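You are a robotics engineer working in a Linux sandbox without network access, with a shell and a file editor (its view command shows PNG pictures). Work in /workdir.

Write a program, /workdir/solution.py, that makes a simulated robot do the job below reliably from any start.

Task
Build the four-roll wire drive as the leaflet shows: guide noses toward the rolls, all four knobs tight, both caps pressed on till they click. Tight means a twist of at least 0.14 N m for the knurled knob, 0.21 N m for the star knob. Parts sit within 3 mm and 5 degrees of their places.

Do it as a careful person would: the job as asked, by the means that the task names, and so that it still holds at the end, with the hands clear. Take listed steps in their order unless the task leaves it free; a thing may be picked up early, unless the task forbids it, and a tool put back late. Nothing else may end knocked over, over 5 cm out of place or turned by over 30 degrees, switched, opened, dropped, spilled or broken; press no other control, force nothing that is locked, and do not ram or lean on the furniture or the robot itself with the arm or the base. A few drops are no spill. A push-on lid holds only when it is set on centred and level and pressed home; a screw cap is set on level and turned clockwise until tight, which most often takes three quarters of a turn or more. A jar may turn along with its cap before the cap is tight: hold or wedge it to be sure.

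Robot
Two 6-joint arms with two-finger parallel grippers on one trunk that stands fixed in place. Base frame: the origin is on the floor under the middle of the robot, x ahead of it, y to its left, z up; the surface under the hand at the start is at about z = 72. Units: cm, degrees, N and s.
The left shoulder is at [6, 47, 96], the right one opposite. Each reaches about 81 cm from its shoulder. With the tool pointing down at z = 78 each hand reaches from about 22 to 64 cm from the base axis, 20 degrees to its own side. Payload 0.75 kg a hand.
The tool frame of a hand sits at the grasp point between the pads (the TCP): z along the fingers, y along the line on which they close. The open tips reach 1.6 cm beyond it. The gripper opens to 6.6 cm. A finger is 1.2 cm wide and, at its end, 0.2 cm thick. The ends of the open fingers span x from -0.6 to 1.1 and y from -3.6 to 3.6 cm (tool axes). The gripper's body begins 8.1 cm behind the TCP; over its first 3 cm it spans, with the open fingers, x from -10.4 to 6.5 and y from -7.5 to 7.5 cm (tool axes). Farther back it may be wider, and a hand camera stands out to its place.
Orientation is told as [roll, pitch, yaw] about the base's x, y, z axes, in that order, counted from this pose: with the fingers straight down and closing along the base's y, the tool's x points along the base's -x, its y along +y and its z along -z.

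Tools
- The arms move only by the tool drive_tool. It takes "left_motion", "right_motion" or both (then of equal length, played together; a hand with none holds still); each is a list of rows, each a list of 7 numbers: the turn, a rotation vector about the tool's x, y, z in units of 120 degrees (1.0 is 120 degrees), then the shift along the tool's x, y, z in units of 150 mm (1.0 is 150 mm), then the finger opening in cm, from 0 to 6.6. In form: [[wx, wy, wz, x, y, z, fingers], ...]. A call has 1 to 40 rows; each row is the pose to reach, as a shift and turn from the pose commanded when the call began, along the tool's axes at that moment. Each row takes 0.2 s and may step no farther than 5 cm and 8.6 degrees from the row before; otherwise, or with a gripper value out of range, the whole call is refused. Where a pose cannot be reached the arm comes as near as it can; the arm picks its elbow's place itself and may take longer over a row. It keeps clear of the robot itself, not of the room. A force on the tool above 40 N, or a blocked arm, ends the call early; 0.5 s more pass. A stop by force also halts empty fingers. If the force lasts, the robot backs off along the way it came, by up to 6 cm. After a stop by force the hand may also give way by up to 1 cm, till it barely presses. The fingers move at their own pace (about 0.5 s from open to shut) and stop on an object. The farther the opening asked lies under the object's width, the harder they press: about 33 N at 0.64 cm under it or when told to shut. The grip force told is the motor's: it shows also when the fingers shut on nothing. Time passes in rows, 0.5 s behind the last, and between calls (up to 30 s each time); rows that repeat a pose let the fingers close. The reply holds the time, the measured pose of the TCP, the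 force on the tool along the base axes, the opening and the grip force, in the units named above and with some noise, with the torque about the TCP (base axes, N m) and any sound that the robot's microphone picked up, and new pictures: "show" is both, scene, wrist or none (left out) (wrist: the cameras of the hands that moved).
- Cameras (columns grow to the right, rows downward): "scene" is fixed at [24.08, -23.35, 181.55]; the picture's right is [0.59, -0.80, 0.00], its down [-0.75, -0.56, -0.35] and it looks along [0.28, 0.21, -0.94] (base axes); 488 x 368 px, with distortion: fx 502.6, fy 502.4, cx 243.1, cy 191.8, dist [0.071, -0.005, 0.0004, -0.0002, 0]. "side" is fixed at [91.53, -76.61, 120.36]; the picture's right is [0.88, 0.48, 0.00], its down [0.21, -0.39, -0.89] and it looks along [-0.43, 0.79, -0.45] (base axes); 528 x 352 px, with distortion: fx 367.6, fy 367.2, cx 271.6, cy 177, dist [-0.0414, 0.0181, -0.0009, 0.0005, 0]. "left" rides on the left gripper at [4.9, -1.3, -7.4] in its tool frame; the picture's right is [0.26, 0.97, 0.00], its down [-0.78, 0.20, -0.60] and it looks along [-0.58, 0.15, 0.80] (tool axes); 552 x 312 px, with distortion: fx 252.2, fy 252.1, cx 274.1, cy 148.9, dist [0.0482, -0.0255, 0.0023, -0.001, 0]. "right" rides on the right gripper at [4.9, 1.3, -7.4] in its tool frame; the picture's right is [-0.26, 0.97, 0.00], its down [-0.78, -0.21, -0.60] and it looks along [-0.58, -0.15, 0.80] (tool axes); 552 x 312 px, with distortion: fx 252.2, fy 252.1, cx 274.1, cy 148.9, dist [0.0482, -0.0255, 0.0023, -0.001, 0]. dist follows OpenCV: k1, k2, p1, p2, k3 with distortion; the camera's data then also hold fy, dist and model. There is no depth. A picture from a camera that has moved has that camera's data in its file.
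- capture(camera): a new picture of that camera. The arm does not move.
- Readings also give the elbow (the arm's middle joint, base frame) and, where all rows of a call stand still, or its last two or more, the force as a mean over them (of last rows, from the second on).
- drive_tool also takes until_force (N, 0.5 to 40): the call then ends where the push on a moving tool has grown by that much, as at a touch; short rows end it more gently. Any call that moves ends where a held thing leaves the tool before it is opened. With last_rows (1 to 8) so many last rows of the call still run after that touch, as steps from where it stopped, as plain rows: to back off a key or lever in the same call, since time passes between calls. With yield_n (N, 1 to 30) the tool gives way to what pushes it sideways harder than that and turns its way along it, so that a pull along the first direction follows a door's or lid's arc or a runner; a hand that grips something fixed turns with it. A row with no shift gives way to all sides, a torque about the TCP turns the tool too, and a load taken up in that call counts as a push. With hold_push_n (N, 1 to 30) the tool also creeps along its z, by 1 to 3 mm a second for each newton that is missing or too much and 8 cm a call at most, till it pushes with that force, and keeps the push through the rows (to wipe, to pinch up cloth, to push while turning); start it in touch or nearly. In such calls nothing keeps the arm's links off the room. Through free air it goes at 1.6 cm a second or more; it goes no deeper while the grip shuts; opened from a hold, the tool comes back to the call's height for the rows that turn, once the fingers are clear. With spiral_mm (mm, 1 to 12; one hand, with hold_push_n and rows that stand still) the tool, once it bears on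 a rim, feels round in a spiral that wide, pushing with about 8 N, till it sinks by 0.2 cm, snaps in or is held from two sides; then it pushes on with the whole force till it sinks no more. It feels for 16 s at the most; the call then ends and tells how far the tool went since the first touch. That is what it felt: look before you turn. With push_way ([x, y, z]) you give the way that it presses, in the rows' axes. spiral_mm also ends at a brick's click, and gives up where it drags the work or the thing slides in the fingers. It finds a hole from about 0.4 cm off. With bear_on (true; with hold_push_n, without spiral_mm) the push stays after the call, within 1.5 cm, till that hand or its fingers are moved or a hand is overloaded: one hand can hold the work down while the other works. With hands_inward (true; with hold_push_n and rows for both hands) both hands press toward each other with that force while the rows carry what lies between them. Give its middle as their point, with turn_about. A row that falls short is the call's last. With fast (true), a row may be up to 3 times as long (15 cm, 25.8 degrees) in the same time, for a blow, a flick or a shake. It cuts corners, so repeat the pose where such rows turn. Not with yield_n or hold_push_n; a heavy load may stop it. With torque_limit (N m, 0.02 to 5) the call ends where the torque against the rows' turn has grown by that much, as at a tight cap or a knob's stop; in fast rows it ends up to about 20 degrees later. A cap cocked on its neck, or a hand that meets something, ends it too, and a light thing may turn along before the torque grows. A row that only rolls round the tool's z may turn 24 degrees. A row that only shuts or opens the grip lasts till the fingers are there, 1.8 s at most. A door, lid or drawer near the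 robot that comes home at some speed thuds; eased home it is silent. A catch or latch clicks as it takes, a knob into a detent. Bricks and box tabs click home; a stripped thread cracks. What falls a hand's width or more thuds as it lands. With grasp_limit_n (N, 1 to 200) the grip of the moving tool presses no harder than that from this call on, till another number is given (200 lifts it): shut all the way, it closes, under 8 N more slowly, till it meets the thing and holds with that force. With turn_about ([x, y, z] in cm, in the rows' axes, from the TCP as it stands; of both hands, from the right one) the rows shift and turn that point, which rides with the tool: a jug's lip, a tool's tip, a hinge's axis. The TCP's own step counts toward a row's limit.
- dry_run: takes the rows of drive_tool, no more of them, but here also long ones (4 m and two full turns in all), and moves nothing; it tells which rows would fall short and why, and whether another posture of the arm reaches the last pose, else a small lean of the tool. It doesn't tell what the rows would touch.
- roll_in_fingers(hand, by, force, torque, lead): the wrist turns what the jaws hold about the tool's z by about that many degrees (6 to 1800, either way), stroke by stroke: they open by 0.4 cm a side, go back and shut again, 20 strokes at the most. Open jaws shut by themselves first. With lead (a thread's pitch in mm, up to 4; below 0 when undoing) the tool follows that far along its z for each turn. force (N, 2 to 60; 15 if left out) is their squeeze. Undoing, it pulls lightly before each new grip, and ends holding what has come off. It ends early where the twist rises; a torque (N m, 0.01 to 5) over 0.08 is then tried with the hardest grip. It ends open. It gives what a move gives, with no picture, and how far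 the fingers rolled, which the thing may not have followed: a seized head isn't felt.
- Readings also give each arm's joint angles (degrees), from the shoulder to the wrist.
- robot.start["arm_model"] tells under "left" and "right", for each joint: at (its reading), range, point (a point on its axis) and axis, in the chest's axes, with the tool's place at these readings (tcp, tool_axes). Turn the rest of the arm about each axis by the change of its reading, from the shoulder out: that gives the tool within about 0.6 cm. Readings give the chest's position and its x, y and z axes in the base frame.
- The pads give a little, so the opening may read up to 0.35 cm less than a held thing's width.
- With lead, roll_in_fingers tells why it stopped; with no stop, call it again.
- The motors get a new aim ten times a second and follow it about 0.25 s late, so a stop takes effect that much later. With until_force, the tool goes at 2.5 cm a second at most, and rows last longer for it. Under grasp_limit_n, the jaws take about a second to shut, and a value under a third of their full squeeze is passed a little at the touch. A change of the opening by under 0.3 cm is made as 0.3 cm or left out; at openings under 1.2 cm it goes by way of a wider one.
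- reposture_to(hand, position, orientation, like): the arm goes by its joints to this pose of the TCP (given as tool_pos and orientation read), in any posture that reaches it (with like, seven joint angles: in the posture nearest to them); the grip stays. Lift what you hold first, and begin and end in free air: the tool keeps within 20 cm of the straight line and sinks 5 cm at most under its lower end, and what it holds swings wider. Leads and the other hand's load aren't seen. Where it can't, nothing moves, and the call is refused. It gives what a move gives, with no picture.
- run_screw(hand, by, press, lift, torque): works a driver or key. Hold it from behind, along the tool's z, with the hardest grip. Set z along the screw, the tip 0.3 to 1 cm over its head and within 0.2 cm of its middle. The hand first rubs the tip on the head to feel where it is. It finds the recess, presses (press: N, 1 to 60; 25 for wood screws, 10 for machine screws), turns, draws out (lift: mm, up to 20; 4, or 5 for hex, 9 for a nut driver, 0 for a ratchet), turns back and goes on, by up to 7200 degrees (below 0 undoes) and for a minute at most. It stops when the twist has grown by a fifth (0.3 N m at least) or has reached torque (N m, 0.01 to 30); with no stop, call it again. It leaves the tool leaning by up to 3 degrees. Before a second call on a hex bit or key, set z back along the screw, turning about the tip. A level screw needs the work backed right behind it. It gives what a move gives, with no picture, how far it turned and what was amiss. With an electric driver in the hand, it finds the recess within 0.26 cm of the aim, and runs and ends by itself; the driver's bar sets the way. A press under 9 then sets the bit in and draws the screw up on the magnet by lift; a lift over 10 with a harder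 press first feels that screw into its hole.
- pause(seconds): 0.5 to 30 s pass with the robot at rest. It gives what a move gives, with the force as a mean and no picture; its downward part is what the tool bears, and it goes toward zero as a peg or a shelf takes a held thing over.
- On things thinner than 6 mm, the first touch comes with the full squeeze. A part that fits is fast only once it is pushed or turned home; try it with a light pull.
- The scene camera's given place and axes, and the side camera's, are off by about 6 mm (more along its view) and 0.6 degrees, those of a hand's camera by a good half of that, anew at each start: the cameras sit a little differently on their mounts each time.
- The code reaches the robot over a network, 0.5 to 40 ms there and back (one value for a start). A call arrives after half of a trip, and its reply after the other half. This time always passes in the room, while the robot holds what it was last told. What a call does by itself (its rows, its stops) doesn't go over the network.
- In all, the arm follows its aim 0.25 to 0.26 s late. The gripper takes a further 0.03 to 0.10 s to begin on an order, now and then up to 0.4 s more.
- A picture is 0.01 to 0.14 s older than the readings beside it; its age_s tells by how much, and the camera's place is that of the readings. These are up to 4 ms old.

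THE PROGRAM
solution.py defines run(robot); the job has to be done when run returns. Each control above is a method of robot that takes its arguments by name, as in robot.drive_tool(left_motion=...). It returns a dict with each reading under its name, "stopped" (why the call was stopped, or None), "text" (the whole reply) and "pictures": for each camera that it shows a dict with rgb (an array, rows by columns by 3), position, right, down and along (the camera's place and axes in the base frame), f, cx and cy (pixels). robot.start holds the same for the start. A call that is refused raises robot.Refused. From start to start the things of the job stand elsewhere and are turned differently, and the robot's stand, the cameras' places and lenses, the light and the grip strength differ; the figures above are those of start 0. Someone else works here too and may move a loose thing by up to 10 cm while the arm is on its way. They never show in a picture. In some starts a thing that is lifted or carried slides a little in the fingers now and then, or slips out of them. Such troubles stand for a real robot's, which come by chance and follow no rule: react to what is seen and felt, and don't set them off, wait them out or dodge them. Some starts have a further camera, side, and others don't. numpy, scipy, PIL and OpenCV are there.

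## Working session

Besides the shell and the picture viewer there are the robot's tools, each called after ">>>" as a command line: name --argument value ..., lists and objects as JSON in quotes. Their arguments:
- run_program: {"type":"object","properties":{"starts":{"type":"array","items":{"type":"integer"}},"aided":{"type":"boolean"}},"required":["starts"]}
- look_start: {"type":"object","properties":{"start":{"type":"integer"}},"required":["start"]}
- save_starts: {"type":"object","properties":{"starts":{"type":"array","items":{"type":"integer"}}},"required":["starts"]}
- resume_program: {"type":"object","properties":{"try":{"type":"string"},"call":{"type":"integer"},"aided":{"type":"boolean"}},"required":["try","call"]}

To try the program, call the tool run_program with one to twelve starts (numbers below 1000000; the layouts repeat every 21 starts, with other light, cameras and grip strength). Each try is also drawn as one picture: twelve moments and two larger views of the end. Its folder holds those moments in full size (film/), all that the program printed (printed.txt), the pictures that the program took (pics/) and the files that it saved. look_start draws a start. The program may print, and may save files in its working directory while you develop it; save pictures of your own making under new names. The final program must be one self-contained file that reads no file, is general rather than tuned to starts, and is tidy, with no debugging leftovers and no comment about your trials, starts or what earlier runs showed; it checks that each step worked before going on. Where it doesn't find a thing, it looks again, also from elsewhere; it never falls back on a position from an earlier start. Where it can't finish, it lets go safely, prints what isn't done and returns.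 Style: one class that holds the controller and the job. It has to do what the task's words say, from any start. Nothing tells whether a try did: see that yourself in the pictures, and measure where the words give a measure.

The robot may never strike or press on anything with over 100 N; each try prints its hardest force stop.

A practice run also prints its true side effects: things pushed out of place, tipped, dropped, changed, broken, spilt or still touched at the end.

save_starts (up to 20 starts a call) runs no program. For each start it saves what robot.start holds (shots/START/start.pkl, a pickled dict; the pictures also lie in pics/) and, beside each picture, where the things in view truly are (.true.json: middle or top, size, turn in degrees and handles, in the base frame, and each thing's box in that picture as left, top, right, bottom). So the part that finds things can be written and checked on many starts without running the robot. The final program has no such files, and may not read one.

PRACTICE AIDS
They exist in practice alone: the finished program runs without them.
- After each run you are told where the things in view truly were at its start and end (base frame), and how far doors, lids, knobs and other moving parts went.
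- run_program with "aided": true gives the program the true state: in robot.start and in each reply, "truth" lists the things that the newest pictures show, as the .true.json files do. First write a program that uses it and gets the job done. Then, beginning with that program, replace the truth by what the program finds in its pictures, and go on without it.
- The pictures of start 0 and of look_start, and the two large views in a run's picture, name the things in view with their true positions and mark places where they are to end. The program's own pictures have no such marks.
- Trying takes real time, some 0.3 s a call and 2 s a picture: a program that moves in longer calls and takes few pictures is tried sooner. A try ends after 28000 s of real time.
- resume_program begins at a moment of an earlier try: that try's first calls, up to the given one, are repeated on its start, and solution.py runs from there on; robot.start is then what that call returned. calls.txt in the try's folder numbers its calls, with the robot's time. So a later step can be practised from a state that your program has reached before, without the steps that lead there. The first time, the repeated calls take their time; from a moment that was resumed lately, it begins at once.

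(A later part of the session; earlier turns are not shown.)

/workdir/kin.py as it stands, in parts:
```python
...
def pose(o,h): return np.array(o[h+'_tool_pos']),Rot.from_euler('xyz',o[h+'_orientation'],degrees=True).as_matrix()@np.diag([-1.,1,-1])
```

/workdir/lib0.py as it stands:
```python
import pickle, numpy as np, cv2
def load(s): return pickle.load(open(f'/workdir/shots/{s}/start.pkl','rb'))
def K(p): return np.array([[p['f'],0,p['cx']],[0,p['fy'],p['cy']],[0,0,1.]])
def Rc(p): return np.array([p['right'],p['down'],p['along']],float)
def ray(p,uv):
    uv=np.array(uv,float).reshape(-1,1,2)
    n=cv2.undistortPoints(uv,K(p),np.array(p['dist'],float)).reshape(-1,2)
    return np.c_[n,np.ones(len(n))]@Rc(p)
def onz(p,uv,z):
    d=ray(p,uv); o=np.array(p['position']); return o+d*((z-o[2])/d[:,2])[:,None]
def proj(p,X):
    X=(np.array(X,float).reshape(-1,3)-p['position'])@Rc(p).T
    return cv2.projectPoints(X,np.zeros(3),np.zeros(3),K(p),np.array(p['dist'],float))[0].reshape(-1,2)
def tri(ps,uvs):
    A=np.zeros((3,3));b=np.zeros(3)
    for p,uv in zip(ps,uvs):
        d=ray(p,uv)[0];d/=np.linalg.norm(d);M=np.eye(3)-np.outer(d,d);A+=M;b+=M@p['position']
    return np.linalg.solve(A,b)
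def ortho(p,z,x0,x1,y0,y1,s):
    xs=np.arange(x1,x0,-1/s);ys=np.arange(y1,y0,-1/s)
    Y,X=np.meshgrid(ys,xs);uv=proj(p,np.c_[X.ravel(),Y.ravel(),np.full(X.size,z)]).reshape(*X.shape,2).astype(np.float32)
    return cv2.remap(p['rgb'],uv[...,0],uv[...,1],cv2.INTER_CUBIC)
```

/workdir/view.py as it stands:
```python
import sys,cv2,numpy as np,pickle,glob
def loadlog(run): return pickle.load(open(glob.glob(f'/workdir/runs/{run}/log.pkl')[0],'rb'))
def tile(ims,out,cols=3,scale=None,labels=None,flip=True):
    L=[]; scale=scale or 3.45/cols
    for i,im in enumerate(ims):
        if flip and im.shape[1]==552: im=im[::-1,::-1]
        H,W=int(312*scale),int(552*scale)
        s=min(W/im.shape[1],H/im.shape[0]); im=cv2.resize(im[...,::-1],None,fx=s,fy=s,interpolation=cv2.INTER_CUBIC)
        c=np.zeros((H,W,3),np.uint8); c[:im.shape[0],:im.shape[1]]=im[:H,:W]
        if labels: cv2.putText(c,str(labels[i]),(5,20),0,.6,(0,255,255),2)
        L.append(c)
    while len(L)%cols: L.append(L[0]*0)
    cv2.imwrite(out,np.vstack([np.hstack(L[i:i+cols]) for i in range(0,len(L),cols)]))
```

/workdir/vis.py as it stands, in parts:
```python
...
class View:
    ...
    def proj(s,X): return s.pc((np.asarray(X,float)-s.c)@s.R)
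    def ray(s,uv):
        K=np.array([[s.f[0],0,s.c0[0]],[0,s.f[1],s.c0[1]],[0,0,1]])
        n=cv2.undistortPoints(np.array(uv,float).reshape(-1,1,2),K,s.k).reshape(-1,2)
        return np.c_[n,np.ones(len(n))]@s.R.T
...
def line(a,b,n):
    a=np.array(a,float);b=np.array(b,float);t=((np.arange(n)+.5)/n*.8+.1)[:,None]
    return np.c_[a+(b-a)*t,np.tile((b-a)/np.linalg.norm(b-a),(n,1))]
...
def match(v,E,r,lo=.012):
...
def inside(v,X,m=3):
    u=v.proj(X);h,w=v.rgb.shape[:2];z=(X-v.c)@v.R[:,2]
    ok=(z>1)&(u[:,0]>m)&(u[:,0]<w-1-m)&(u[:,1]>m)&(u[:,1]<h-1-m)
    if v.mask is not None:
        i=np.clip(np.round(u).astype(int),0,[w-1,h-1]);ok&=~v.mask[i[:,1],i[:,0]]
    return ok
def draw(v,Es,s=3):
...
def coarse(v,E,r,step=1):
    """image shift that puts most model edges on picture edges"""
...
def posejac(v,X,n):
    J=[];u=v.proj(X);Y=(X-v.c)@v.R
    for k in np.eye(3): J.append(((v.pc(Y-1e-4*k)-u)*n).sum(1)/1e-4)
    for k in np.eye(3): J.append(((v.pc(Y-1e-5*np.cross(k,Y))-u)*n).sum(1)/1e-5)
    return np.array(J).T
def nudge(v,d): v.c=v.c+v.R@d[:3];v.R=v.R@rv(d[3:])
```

View /workdir/tmp/a.png

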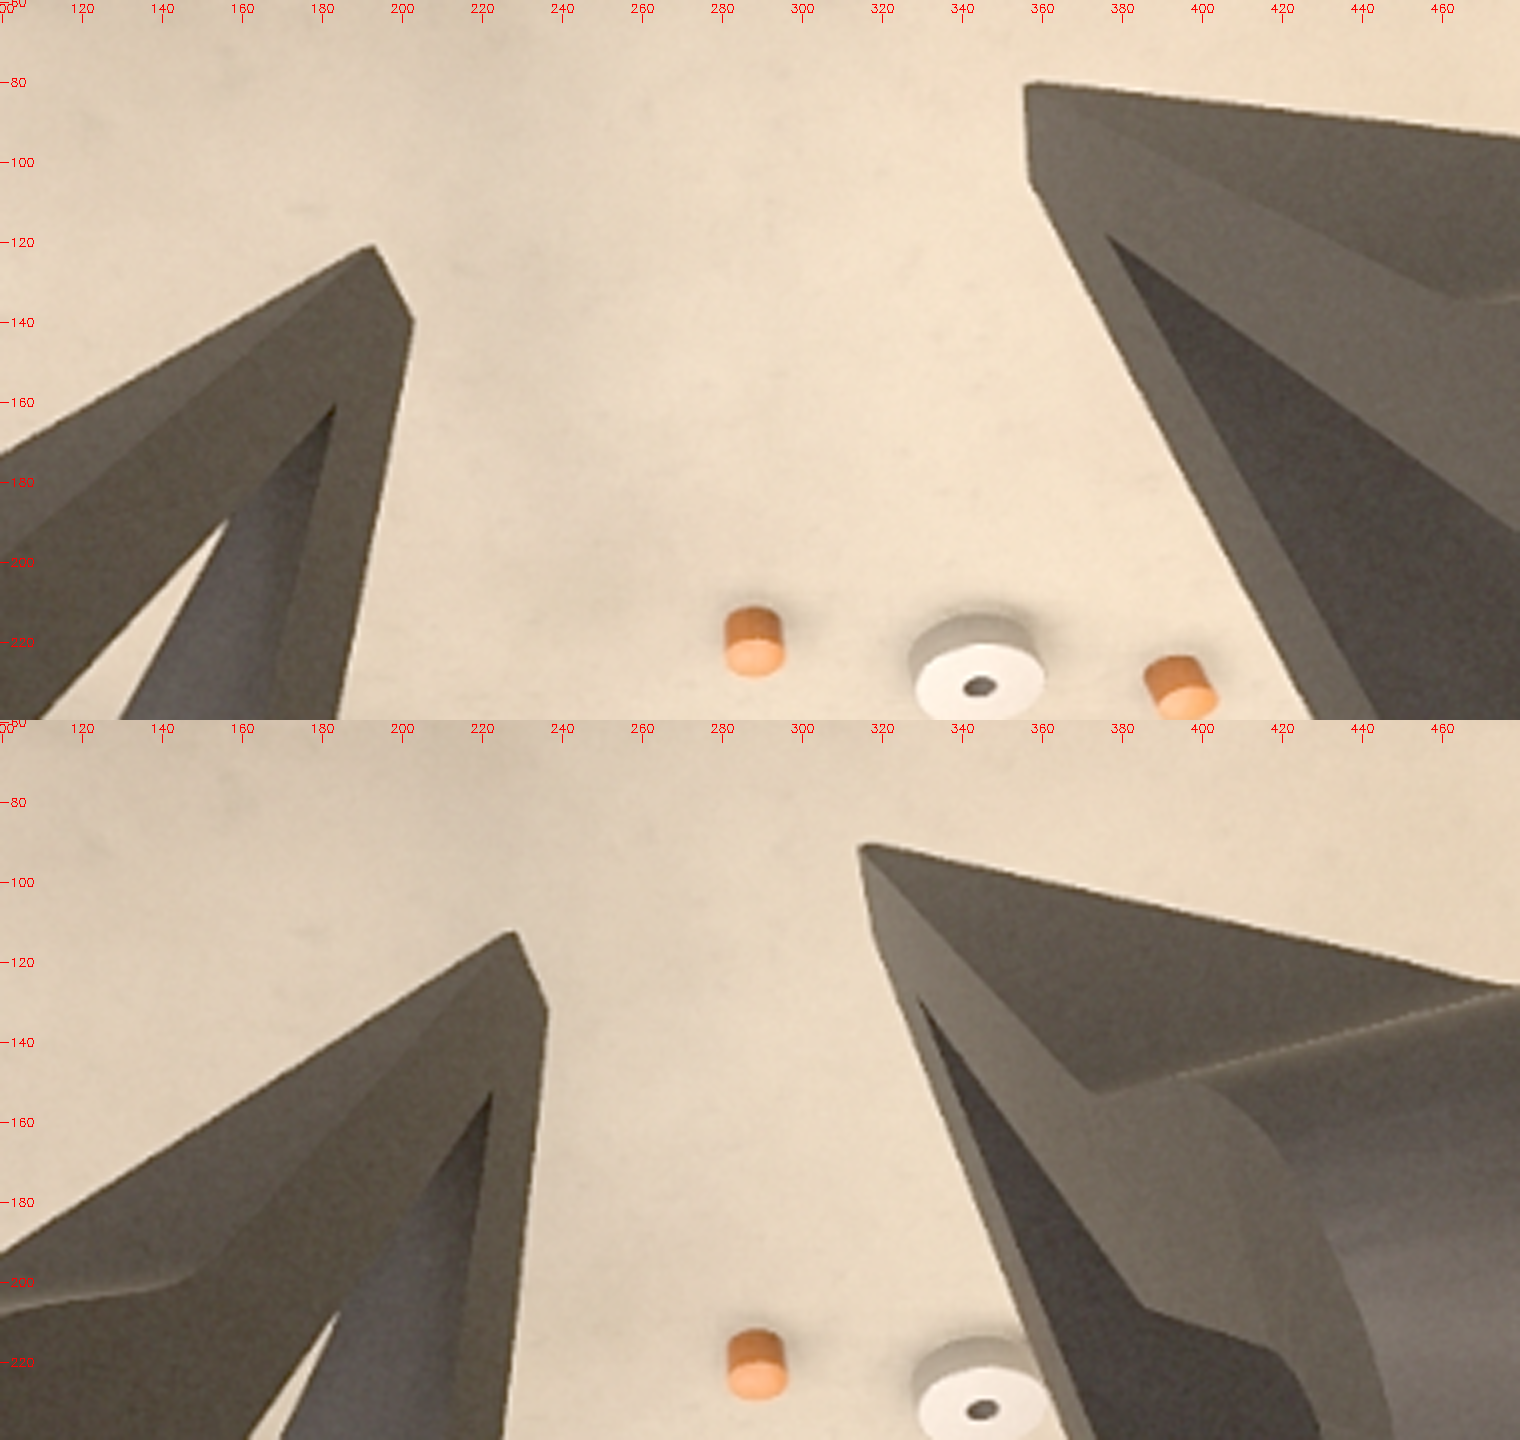

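View /workdir/tmp/b.png

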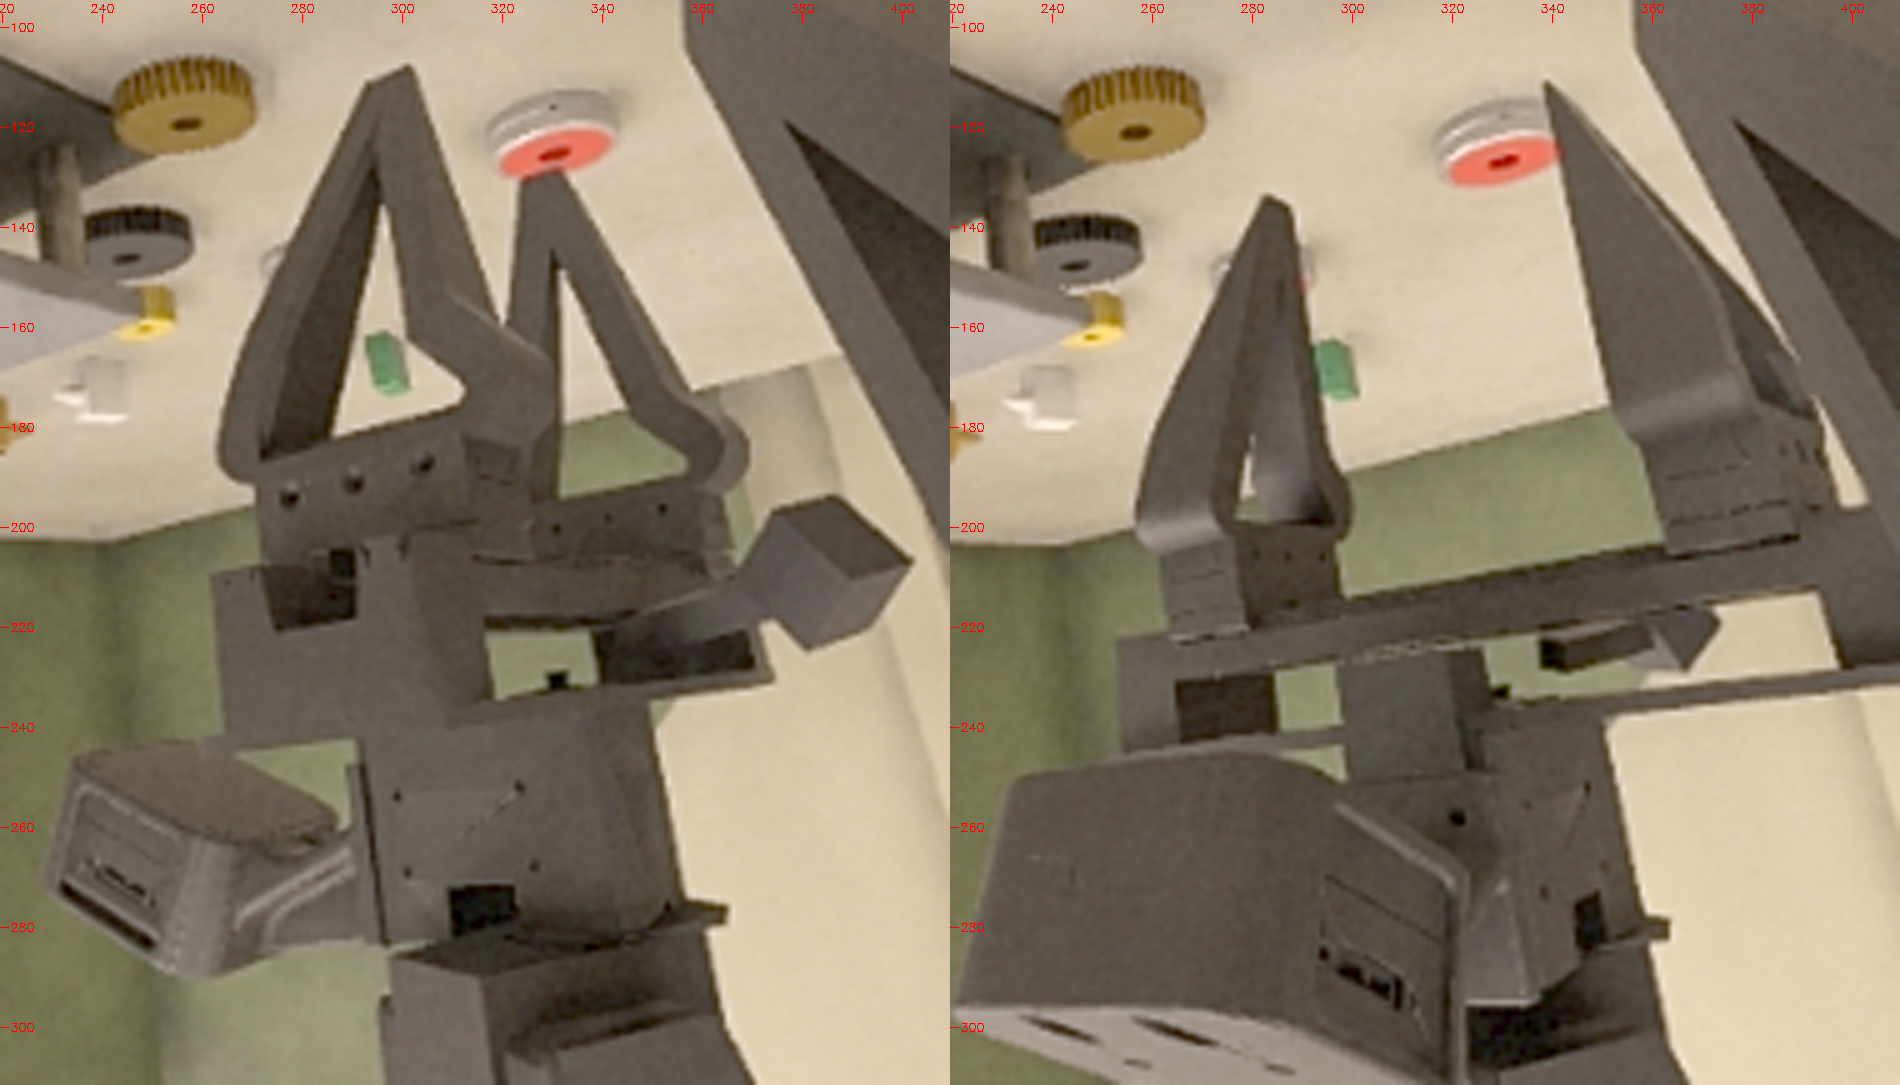

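```bash
cd /workdir; cat > t5.py <<'E'
from vis import *
from view import *
from kin import pose
from lib0 import load
np.set_printoptions(precision=3,suppress=True,linewidth=200)
L=loadlog('006_start12')
def toolview(o,h):
    v=View(o['pictures'][h]);p,T=pose(o,h);v.c=T.T@(v.c-p);v.R=T.T@v.R;v.w=o[h+'_width'];return v
a,b=toolview(L[4][2],'right'),toolview(L[7][2],'right')
def tri(us,sg):
    A=np.zeros((3,3));r=np.zeros(3)
    for v,u in zip((a,b),us):
        d=v.ray(u)[0];d/=np.linalg.norm(d);M=np.eye(3)-np.outer(d,d);A+=M;r+=M@(v.c-[0,sg*v.w/2,0])
    return np.linalg.solve(A,r)
px=lambda x,y:(100+x/4-.5,60+(y%720)/4-.5)
for n,u,w,sg in (('nearL',(376,246),(516,932),-1),('farL',(414,321),(549,1010),-1),('nearR',(1023,86),(858,847),1),('farR',(1029,180),(873,930),1),('apexL',(335,405),(493,1091),-1),('apexR',(1107,234),(919,995),1),('kneeR',(1452,300),(1092,1093),1)):
    print(n,tri([px(*u),px(*w)],sg))
F=dict(xn=.55,xf=-.55,zt=1.6,y0=.0,mf=.3,ky=0.,mn=.3,t0=.15,mt=.33)
def finger(F,w):
    g=type('g',(),F);E=[]
    for s in (-1,1):
        y=w/2+g.y0
        add=lambda a,b,n,d:E.append(np.c_[line(np.array(a)*[1,s,1],np.array(b)*[1,s,1],n),np.tile(np.array(d)*[1,s,1],(n,1))])
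        add([g.xf,y,g.zt],[g.xf-5*g.mf,y+5*g.ky,g.zt-5],14,[1,1,0])
        add([g.xf,y,g.zt],[g.xn,y,g.zt],6,[0,1,0])
        add([g.xn,y+g.t0,g.zt],[g.xn+3.3*g.mn,y+g.t0+3.3*g.mt,g.zt-3.3],14,[-1,-1,0])
    return np.vstack(E)
G={}
for h,I in (('right',range(4,9)),('left',range(15,20))): G[(h,'x')]=[toolview(L[i][2],h) for i in I]
for s in range(40):
    d=load(s)
    for h in ('left','right'): G[(h,s)]=[toolview(d,h)]
for k,vs in G.items():
    for v in vs: v.c=vs[0].c.copy();v.R=vs[0].R.copy()
D={k:np.zeros(6) for k in G}
PR=np.diag([1/.25**2]*3+[1/np.radians(.35)**2]*3)*.3**2
names=list(F)
def step(keys,r,shape,prior=1):
    H=np.eye(len(names))*3;bb=np.zeros(len(names));out=[]
    for k in keys:
        Js=[];As=[];es=[];ws=[]
        for v in G[k]:
            E=finger(F,v.w);ok=inside(v,E[:,:3]);q,n,g,_=match(v,E[ok],r,.03);u=v.proj(E[ok,:3]);e=((q-u)*n).sum(1)
            es.append(e);ws.append(g/(1+(e/(.3*r))**2));Js.append(posejac(v,E[ok,:3],n))
            As.append(np.array([((v.proj(finger({**F,p:F[p]+1e-4},v.w)[ok,:3])-u)*n).sum(1)/1e-4 for p in names]).T if shape else np.zeros((len(e),len(names))))
        J,A,e,w=np.vstack(Js),np.vstack(As),np.hstack(es),np.hstack(ws)*(1 if k[1]=='x' else .3)
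        N=J.T@(J*w[:,None])+PR;B=J.T@(A*w[:,None]);c=J.T@(w*e)-PR@D[k]
        H+=A.T@(A*w[:,None])-B.T@np.linalg.solve(N,B);bb+=A.T@(w*e)-B.T@np.linalg.solve(N,c);out.append((k,N,B,c,np.median(abs(e))))
    x=np.linalg.solve(H,bb)
    for p,d in zip(names,x): F[p]+=d
    for k,N,B,c,_ in out:
        d=np.linalg.solve(N,c-B@x);D[k]+=d
        for v in G[k]: nudge(v,d)
    return np.array([o[-1] for o in out])
ks=[k for k in G if k[1]=='x']
for k in G:
    v=G[k][0];E=finger(F,v.w);E=E[inside(v,E[:,:3])];d,s=coarse(v,E,25);dd=np.r_[-d/252*10,0,0,0,0];D[k]+=dd
    for v in G[k]: nudge(v,dd)
for r in (25,20,15,10,6,4,3,2): print(step(ks,r,1))
for r in (14,10,6,4,3): e=step(list(G),r,0)
print(e)
ks=[k for k,x in zip(G,e) if x<.3]
for r in (3,3,2,2,2): e=step(ks,r,1)
print(len(ks),e.mean(),{k:round(float(x),3) for k,x in F.items()})
for h in ('left','right'):
    A=np.array([D[k] for k in ks if k[0]==h])*[1,1,1,57.3,57.3,57.3];print(h,A.mean(0),A.std(0),A[0],np.abs(A).max(0))
cv2.imwrite('tmp/a.png',np.vstack([draw(v,[(finger(F,v.w),(0,255,0))],3)[150:700] for v in (G[('right','x')][3],G[('left',3)][0])])[...,::-1])
E
python3 t5.py
```

```text
nearL [ 0.52  -0.01   1.758]
farL [-0.391  0.032  1.642]
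nearR [0.58  0.02  1.706]
farR [-0.42   0.024  1.772]
apexL [-0.045 -0.151 -0.153]
apexR [-0.072  0.217 -0.05 ]
kneeR [ 1.556  0.618 -3.607]
[1.831 2.733]
[0.229 0.367]
[0.07  0.062]
[0.058 0.053]
[0.056 0.048]
[0.057 0.054]
[0.054 0.051]
[0.056 0.053]
[0.057 0.05  0.076 0.098 0.26  0.104 0.109 0.135 0.336 0.063 0.067 0.066 0.066 0.187 0.119 0.064 0.081 0.121 0.088 0.101 0.065 0.085 0.08  0.088 0.156 0.085 0.098 0.109 0.084 0.1   0.085 0.071 0.085
 0.21  0.12  0.071 0.552 0.127 0.079 0.054 0.444 0.081 0.105 0.066 0.118 0.127 0.312 0.076 0.092 0.063 0.141 0.127 0.077 0.359 0.169 0.106 0.094 0.064 0.075 0.058 0.331 0.06  0.073 0.056 0.074 0.07
 0.07  0.08  0.073 0.194 0.139 0.523 0.095 0.092 0.111 0.071 0.062 0.099 0.4   0.166 0.34  0.101]
73 0.07927419584540034 {'xn': 0.75, 'xf': -0.196, 'zt': 1.731, 'y0': 0.004, 'mf': 0.361, 'ky': 0.099, 'mn': 0.205, 't0': 0.223, 'mt': 0.425}
left [-0.05   0.067 -0.062  0.01   0.108  0.003] [0.251 0.245 0.461 0.204 0.211 0.429] [-0.04   0.044 -0.643  0.222  0.105 -0.031] [0.925 0.979 1.055 0.615 0.485 2.12 ]
right [ 0.008 -0.071  0.046 -0.032 -0.035  0.036] [0.192 0.226 0.445 0.162 0.228 0.344] [-0.042 -0.193 -0.079 -0.023 -0.155  0.199] [0.449 0.552 1.128 0.461 0.637 1.188]
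```

```bash
cd /workdir; ls -la; ls runs; echo; cat base.py; echo ------; cat kin.py
```

```text
total 104
drwxr-xr-x  7 agent agent 4096 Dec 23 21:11 .
drwxr-xr-x 22 root  root  4096 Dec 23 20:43 ..
-rw-r--r--  1 agent agent 1910 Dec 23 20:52 base.py
-rw-r--r--  1 agent agent  259 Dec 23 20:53 crop.py
-rw-r--r--  1 agent agent 1208 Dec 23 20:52 e1.py
-rw-r--r--  1 agent agent 1075 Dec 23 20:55 e2.py
-rw-r--r--  1 agent agent 1495 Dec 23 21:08 e3.py
-rw-r--r--  1 agent agent 1281 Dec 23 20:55 kin.py
-rw-r--r--  1 agent agent 1187 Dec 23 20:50 lib0.py
-rw-r--r--  1 agent agent  840 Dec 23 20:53 mont.py
drwxr-xr-x  2 agent agent 4096 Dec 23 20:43 pics
-rw-r--r--  1 agent agent 2157 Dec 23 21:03 pm.py
drwxr-xr-x  7 agent agent 4096 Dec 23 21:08 runs
drwxr-xr-x 42 agent agent 4096 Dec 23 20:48 shots
-rw-r--r--  1 agent agent 3405 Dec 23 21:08 solution.py
drwxr-xr-x  3 agent agent 4096 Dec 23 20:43 start0
-rw-r--r--  1 agent agent  322 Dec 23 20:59 t1.py
-rw-r--r--  1 agent agent 2888 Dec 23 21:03 t2.py
-rw-r--r--  1 agent agent 1638 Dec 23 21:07 t3.py
-rw-r--r--  1 agent agent  875 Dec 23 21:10 t4.py
-rw-r--r--  1 agent agent 3521 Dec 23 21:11 t5.py
drwxr-xr-x  2 agent agent 4096 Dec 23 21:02 tmp
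-rw-r--r--  1 agent agent  772 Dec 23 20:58 view.py
-rw-r--r--  1 agent agent 5320 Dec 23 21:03 vis.py
003_start12
004_start0
005_start0
005_start12
006_start12

import numpy as np, pickle, time
from scipy.spatial.transform import Rotation as Rot
R0=np.diag([-1.,1,-1])
SH={'left':np.array([6,47,96.]),'right':np.array([6,-47,96.])}
def ori(psi,th): return Rot.from_euler('ZY',[psi,-th],degrees=True).as_matrix()@R0
def radial(h,p): return np.degrees(np.arctan2(p[1]-SH[h][1],p[0]-SH[h][0]))
class X:
    def __init__(s,robot):
        s.r=robot; s.last=robot.start; s.log=[('start',{},robot.start)]
        s.cmd={}; s.g={}
        for h in SH:
            p,R=s.pose(h); s.cmd[h]=(p,R if robot.start['time']>0 else R0.copy()); s.g[h]=6.6
    def pose(s,h):
        return np.array(s.last[h+'_tool_pos']),Rot.from_euler('xyz',s.last[h+'_orientation'],degrees=True).as_matrix()@R0
    def call(s,name,**k):
        t=time.time(); o=getattr(s.r,name)(**k); s.log.append((name,dict(k,cmd=dict(s.cmd)),o))
        if 'left_tool_pos' in o: s.last=o
        s.dt=time.time()-t
        return o
    def rows(s,h,p,R,g,step=3.,ang=7.,hold=0):
        p0,Rc=s.cmd[h]; d=Rc.T@(np.array(p)-p0); w=Rot.from_matrix(Rc.T@R).as_rotvec(degrees=True)
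        n=max(1,int(np.ceil(max(np.linalg.norm(d)/step,np.linalg.norm(w)/ang))))
        return [[*map(float,w*min(1,i/n)/120),*map(float,d*min(1,i/n)/15),float(g)] for i in range(1,n+1+hold)]
    def go(s,h,p,R=None,g=None,step=3.,hold=0,say=True,**k):
        if R is None: R=s.cmd[h][1]
        if g is None: g=s.g[h]
        rows=s.rows(h,p,R,g,step,hold=hold); s.cmd[h]=(np.array(p,float),R); s.g[h]=g
        o=s.call('drive_tool',**{h+'_motion':rows},**k)
        q,Q=s.pose(h)
        if say: print(len(s.log)-1,h,'cmd',np.round(p,2),'err',np.round(q-p,2),np.round(Rot.from_matrix(Q@R.T).as_rotvec(degrees=True),2),'F',o[h+'_force'],o[h+'_torque'],'w',o[h+'_width'],o[h+'_finger_force'],'q',o[h+'_joint angles'],o['stopped'],'t',o['time'],'dt %.1f'%s.dt)
        return o
    def save(s): pickle.dump(s.log,open('log.pkl','wb'))
------
import numpy as np
from scipy.spatial.transform import Rotation as Rot
def rv(w): return Rot.from_rotvec(w).as_matrix()
class Kin:
    def __init__(s,m,chest=np.array([0,0,96.])):
        j=[0,1,3,4,5,6]
        s.q0=np.radians(np.array(m['at'])[j]); s.p=np.array(m['point'])[j]+chest
        s.a=np.array(m['axis'])[j]; s.a/=np.linalg.norm(s.a,axis=1)[:,None]
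        s.t=np.array(m['tcp'])+chest; u,_,v=np.linalg.svd(np.array(m['tool_axes']).T); s.R=u@v
    def fk(s,q,jac=False):
        R=np.eye(3);t=np.zeros(3);A=[];P=[]
        for i in range(6):
            A.append(R@s.a[i]);P.append(R@s.p[i]+t)
            r=rv(s.a[i]*(q[i]-s.q0[i])); t=R@(s.p[i]-r@s.p[i])+t; R=R@r
        p=R@s.t+t; R=R@s.R
        if not jac: return p,R
        A=np.array(A);return p,R,np.vstack([np.cross(A,p-np.array(P)).T,A.T])
    def ik(s,p,R,q):
        q=np.array(q,float)
        for _ in range(20):
            a,A,J=s.fk(q,True); e=np.r_[p-a,Rot.from_matrix(R@A.T).as_rotvec()]
            if np.abs(e).max()<1e-7: break
            q+=np.linalg.solve(J,e)
        return q
def jq(o,h): return np.radians(np.array(o[h+'_joint angles'])[[0,1,3,4,5,6]])
def pose(o,h): return np.array(o[h+'_tool_pos']),Rot.from_euler('xyz',o[h+'_orientation'],degrees=True).as_matrix()@np.diag([-1.,1,-1])
```

```bash
cd /workdir; cat vis.py; echo ------; cat pm.py; echo -----; cat view.py; echo -----; cat lib0.py
```

```text
import numpy as np, cv2
from scipy.spatial.transform import Rotation as Rot
from scipy.ndimage import map_coordinates
def rv(w): return Rot.from_rotvec(w).as_matrix()
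class View:
    def __init__(s,p):
        s.rgb=p['rgb']; s.f=np.array([p['f'],p.get('fy',p['f'])]); s.c0=np.array([p['cx'],p['cy']]); s.k=np.array(p['dist'],float)
        u,_,v=np.linalg.svd(np.array([p['right'],p['down'],p['along']],float).T); s.R=u@v; s.c=np.array(p['position'],float)
        s.img=cv2.GaussianBlur(s.rgb.astype(np.float32),(0,0),.6); s.mask=None
    def pc(s,X):
        z=np.maximum(X[...,2],.05);x=X[...,0]/z;y=X[...,1]/z;r=np.minimum(x*x+y*y,2.2);k=s.k
        d=1+r*(k[0]+r*(k[1]+r*k[4]))
        return np.stack([x*d+2*k[2]*x*y+k[3]*(r+2*x*x),y*d+k[2]*(r+2*y*y)+2*k[3]*x*y],-1)*s.f+s.c0
    def proj(s,X): return s.pc((np.asarray(X,float)-s.c)@s.R)
    def ray(s,uv):
        K=np.array([[s.f[0],0,s.c0[0]],[0,s.f[1],s.c0[1]],[0,0,1]])
        n=cv2.undistortPoints(np.array(uv,float).reshape(-1,1,2),K,s.k).reshape(-1,2)
        return np.c_[n,np.ones(len(n))]@s.R.T
    def at(s,uv):
        m=uv.astype(np.float32); return cv2.remap(s.img,m[...,0],m[...,1],cv2.INTER_CUBIC,borderMode=cv2.BORDER_REPLICATE)
def line(a,b,n):
    a=np.array(a,float);b=np.array(b,float);t=((np.arange(n)+.5)/n*.8+.1)[:,None]
    return np.c_[a+(b-a)*t,np.tile((b-a)/np.linalg.norm(b-a),(n,1))]
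def ring(x,y,z,r,n,a0=0,a1=2*np.pi):
    a=a0+(a1-a0)*(np.arange(n)+.5)/n
    return np.c_[x+r*np.cos(a),y+r*np.sin(a),np.full(n,z),-np.sin(a),np.cos(a),np.zeros(n)]
def rect(x,y,a,b): return np.array([[x-a,y-b],[x+a,y-b],[x+a,y+b],[x-a,y+b]])
def ngon(x,y,r,n,a0=0): a=a0+np.arange(n)*2*np.pi/n; return np.c_[x+r*np.cos(a),y+r*np.sin(a)]
def solid(poly,z0,z1,eps=.02):
    e=np.roll(poly,-1,0)-poly;n=np.c_[e[:,1],-e[:,0]]/np.linalg.norm(e,axis=1)[:,None]
    return np.vstack([np.c_[n,np.zeros(len(n)),(n*poly).sum(1)-eps],[0,0,1,z1-eps],[0,0,-1,-z0-eps]])
def hidden(X,c,solids):
    out=np.zeros(len(X),bool);D=c-X
    for S in solids:
        a=D@S[:,:3].T;b=S[:,3]-X@S[:,:3].T
        t=b/np.where(np.abs(a)<1e-9,1e-9,a)
        out|=np.maximum(np.where(a<0,t,-1).max(1),0)<np.minimum(np.where(a>=0,t,2).min(1),1)
    return out
def loop(poly,z,n): return np.vstack([line([*poly[i-1],z],[*poly[i],z],n if np.isscalar(n) else n[i%2]) for i in range(len(poly))])
def sides(x,y,r,z0,z1,c,n):
    d=c[:2]-[x,y];a=np.arctan2(d[1],d[0]);h=np.arccos(min(1,r/np.linalg.norm(d)))
    return np.vstack([line([x+r*np.cos(b),y+r*np.sin(b),z0],[x+r*np.cos(b),y+r*np.sin(b),z1],n) for b in (a-h,a+h)])
def normals(v,E):
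    u=v.proj(E[:,:3]);t=v.proj(E[:,:3]+.01*E[:,3:6])-u;t/=np.linalg.norm(t,axis=1)[:,None]+1e-12
    return u,t,np.c_[t[:,1],-t[:,0]]
def profile(v,u,t,n,r):
    s=np.arange(-r-1,r+1.01,.5)
    P=sum(v.at(u[:,None]+n[:,None]*s[None,:,None]+t[:,None]*k) for k in (-1.,0,1.))/3
    d=(P[:,2:]-P[:,:-2]);g=np.linalg.norm(d,axis=2)/(np.linalg.norm(P[:,1:-1],axis=2)+40)
    return s[1:-1],g,d.sum(2)
def match(v,E,r,lo=.012):
    u,t,n=normals(v,E);s,g,d=profile(v,u,t,n,r)
    pk=(g[:,1:-1]>=g[:,2:])&(g[:,1:-1]>g[:,:-2])&(g[:,1:-1]>lo)
    if E.shape[1]>6:
        pol=np.sign(((v.proj(E[:,:3]+.01*E[:,6:9])-u)*n).sum(1))*(np.abs(E[:,6:9]).sum(1)>0)
        pk&=d[:,1:-1]*pol[:,None]<=0
    sc=np.where(pk,np.sqrt(g[:,1:-1])*np.exp(-.5*(s[1:-1]/(.6*r))**2),0);i=sc.argmax(1)+1;k=np.arange(len(u))
    a,b,c=g[k,i-1],g[k,i],g[k,i+1];off=s[i]+.25*(a-c)/np.minimum(a-2*b+c,-1e-9)
    ok=sc.max(1)>0
    return u+n*np.where(ok,off,0)[:,None],n,ok,b
def inside(v,X,m=3):
    u=v.proj(X);h,w=v.rgb.shape[:2];z=(X-v.c)@v.R[:,2]
    ok=(z>1)&(u[:,0]>m)&(u[:,0]<w-1-m)&(u[:,1]>m)&(u[:,1]<h-1-m)
    if v.mask is not None:
        i=np.clip(np.round(u).astype(int),0,[w-1,h-1]);ok&=~v.mask[i[:,1],i[:,0]]
    return ok
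def draw(v,Es,s=3):
    im=cv2.resize(v.rgb,None,fx=s,fy=s,interpolation=cv2.INTER_CUBIC)
    for E,col in Es:
        if len(E)==0: continue
        u,t,n=normals(v,E)
        for a,b in zip(u,t):
            a=(a+.5)*s-.5
            cv2.line(im,tuple(((a-b*1.5)*16).astype(int).tolist()),tuple(((a+b*1.5)*16).astype(int).tolist()),col,1,cv2.LINE_AA,4)
    return im
def coarse(v,E,r,step=1):
    """image shift that puts most model edges on picture edges"""
    u,t,n=normals(v,E)
    im=cv2.GaussianBlur(v.img,(0,0),.8);den=np.linalg.norm(im,axis=2)+40
    gx=cv2.Sobel(im,cv2.CV_32F,1,0)/8/den[...,None];gy=cv2.Sobel(im,cv2.CV_32F,0,1)/8/den[...,None]
    a,b,c=(gx*gx).sum(2),(gx*gy).sum(2),(gy*gy).sum(2)
    m=np.sqrt(a+c)+1e-6;w=m/(m+.02)/(m*m)
    A=np.pad(np.stack([(a-c)*w,2*b*w],-1)*(1 if v.mask is None else ~v.mask[...,None]),((r,r),(r,r),(0,0)))
    sc=np.zeros((2*r+1,2*r+1))
    for (x,y),(nx,ny) in zip(np.round(u).astype(int),n):
        sc+=A[y:y+2*r+1,x:x+2*r+1]@np.array([nx*nx-ny*ny,2*nx*ny],np.float32)
    j,i=np.unravel_index(sc.argmax(),sc.shape)
    return np.array([i-r,j-r]),sc.max()/len(u)
def turn_by_shift(v,u0,d):
    a,b=v.ray([u0+d,u0]);a/=np.linalg.norm(a);b/=np.linalg.norm(b)
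    v.R=rv(np.cross(a,b))@v.R
def posejac(v,X,n):
    J=[];u=v.proj(X);Y=(X-v.c)@v.R
    for k in np.eye(3): J.append(((v.pc(Y-1e-4*k)-u)*n).sum(1)/1e-4)
    for k in np.eye(3): J.append(((v.pc(Y-1e-5*np.cross(k,Y))-u)*n).sum(1)/1e-5)
    return np.array(J).T
def nudge(v,d): v.c=v.c+v.R@d[:3];v.R=v.R@rv(d[3:])
------
from vis import *
P0=dict(x0=-7.4,x1=11.3,hy=10.4,th=.9,py=8.2,pa=.93,pb=1.43,pw=.3,pf=.3,ph=.36,pi=.36,pt=.38,sx=-2.,sy=3.6,sr=.485,sh=2.24,tr=.28,tt=3.,mx=-3.72,mr=.46,mh=1.3,nx=5.6,nr=.27,nh=1.05,ux=8.9,ur=.29,uh=2.1,ma=0.,zf=0.,zb=-.05)
def plate(P,c):
    g=type('g',(),P);E=[];S=[];tag=[]
    def add(e,t,d=(0,0,0)): E.append(np.c_[e,np.tile(d,(len(e),1))]); tag.extend([t]*len(e))
    o=rect((g.x0+g.x1)/2,0,(g.x1-g.x0)/2,g.hy)
    S.append(solid(o,-g.th,g.zb))
    for i,(ax,sg) in enumerate([(0,-1),(1,-1),(0,1),(1,1)]):
        a,b=o[i-1],o[i]; fr=(c[ax]-a[ax])*sg>0; z=-g.th if fr else g.zb
        add(line([*a,z],[*b,z],14),'rim')
    for y in (-g.py,0,g.py):
        A=rect(0,y,g.pa,g.pb);B=rect(0,y,g.pa-g.pw,g.pb-g.pw);C=rect(0,y,g.pa-g.pf,g.pb-g.pf)
        for i,(ax,sg) in enumerate([(0,-1),(1,-1),(0,1),(1,1)]):
            n=4-i%2
            k=(c[ax]-A[i][ax])*sg/np.linalg.norm(c-[0,y,0]); f=100*(k<.25)
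            add(line([*A[i-1],g.zf-f],[*A[i],g.zf-f],n),'pocket',(0,0,1))
            add(line([*A[i-1],g.ph-f],[*A[i],g.ph-f],n),'pocket',(0,0,-1))
            f=100*(k>-.25)
            add(line([*B[i-1],g.pi-f],[*B[i],g.pi-f],n),'pocket',(0,0,-1))
            add(line([*C[i-1],g.zf-f],[*C[i],g.zf-f],n),'pocket',(0,0,1))
        for sg in (-1,1):
            S.append(solid(rect(sg*(g.pa-g.pw/2),y,g.pw/2,g.pb),0,g.ph,.04));S.append(solid(rect(0,y+sg*(g.pb-g.pw/2),g.pa,g.pw/2),0,g.ph,.04))
    for y in (-g.sy,g.sy):
        for x,r,z0,z1,t in ((g.sx,g.sr,0,g.sh,'shaft'),(g.sx,g.tr,g.sh,g.tt,'tip'),(g.nx,g.nr,0,g.nh,'pin'),(g.ux,g.ur,0,g.uh,'stud')):
            S.append(solid(ngon(x,y,r,16),z0,z1));add(sides(x,y,r,z0,z1,c,4),t)
            a=np.arctan2(c[1]-y,c[0]-x)
            if z0==0: add(ring(x,y,0,r,3,a-1,a+1),t,(0,0,t!='stud'))
            add(ring(x,y,z1,r-.07,3,a+np.pi-.9,a+np.pi+.9) if t!='shaft' else ring(x,y,z1-.05,r,3,a-1,a+1),t,(0,0,{'shaft':-1,'stud':0}.get(t,1)))
    H=ngon(g.mx,0,g.mr,6,g.ma);S.append(solid(H,0,g.mh-.05))
    add(loop(H,0,1),'hex');add(loop(ngon(g.mx,0,g.mr-.09,6,g.ma),g.mh,1),'hex')
    for p in H: add(line([*p,0],[*p,g.mh-.1],3),'hex')
    return np.vstack(E),S,np.array(tag)
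-----
import sys,cv2,numpy as np,pickle,glob
def loadlog(run): return pickle.load(open(glob.glob(f'/workdir/runs/{run}/log.pkl')[0],'rb'))
def tile(ims,out,cols=3,scale=None,labels=None,flip=True):
    L=[]; scale=scale or 3.45/cols
    for i,im in enumerate(ims):
        if flip and im.shape[1]==552: im=im[::-1,::-1]
        H,W=int(312*scale),int(552*scale)
        s=min(W/im.shape[1],H/im.shape[0]); im=cv2.resize(im[...,::-1],None,fx=s,fy=s,interpolation=cv2.INTER_CUBIC)
        c=np.zeros((H,W,3),np.uint8); c[:im.shape[0],:im.shape[1]]=im[:H,:W]
        if labels: cv2.putText(c,str(labels[i]),(5,20),0,.6,(0,255,255),2)
        L.append(c)
    while len(L)%cols: L.append(L[0]*0)
    cv2.imwrite(out,np.vstack([np.hstack(L[i:i+cols]) for i in range(0,len(L),cols)]))
-----
import pickle, numpy as np, cv2
def load(s): return pickle.load(open(f'/workdir/shots/{s}/start.pkl','rb'))
def K(p): return np.array([[p['f'],0,p['cx']],[0,p['fy'],p['cy']],[0,0,1.]])
def Rc(p): return np.array([p['right'],p['down'],p['along']],float)
def ray(p,uv):
    uv=np.array(uv,float).reshape(-1,1,2)
    n=cv2.undistortPoints(uv,K(p),np.array(p['dist'],float)).reshape(-1,2)
    return np.c_[n,np.ones(len(n))]@Rc(p)
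def onz(p,uv,z):
    d=ray(p,uv); o=np.array(p['position']); return o+d*((z-o[2])/d[:,2])[:,None]
def proj(p,X):
    X=(np.array(X,float).reshape(-1,3)-p['position'])@Rc(p).T
    return cv2.projectPoints(X,np.zeros(3),np.zeros(3),K(p),np.array(p['dist'],float))[0].reshape(-1,2)
def tri(ps,uvs):
    A=np.zeros((3,3));b=np.zeros(3)
    for p,uv in zip(ps,uvs):
        d=ray(p,uv)[0];d/=np.linalg.norm(d);M=np.eye(3)-np.outer(d,d);A+=M;b+=M@p['position']
    return np.linalg.solve(A,b)
def ortho(p,z,x0,x1,y0,y1,s):
    xs=np.arange(x1,x0,-1/s);ys=np.arange(y1,y0,-1/s)
    Y,X=np.meshgrid(ys,xs);uv=proj(p,np.c_[X.ravel(),Y.ravel(),np.full(X.size,z)]).reshape(*X.shape,2).astype(np.float32)
    return cv2.remap(p['rgb'],uv[...,0],uv[...,1],cv2.INTER_CUBIC)
```

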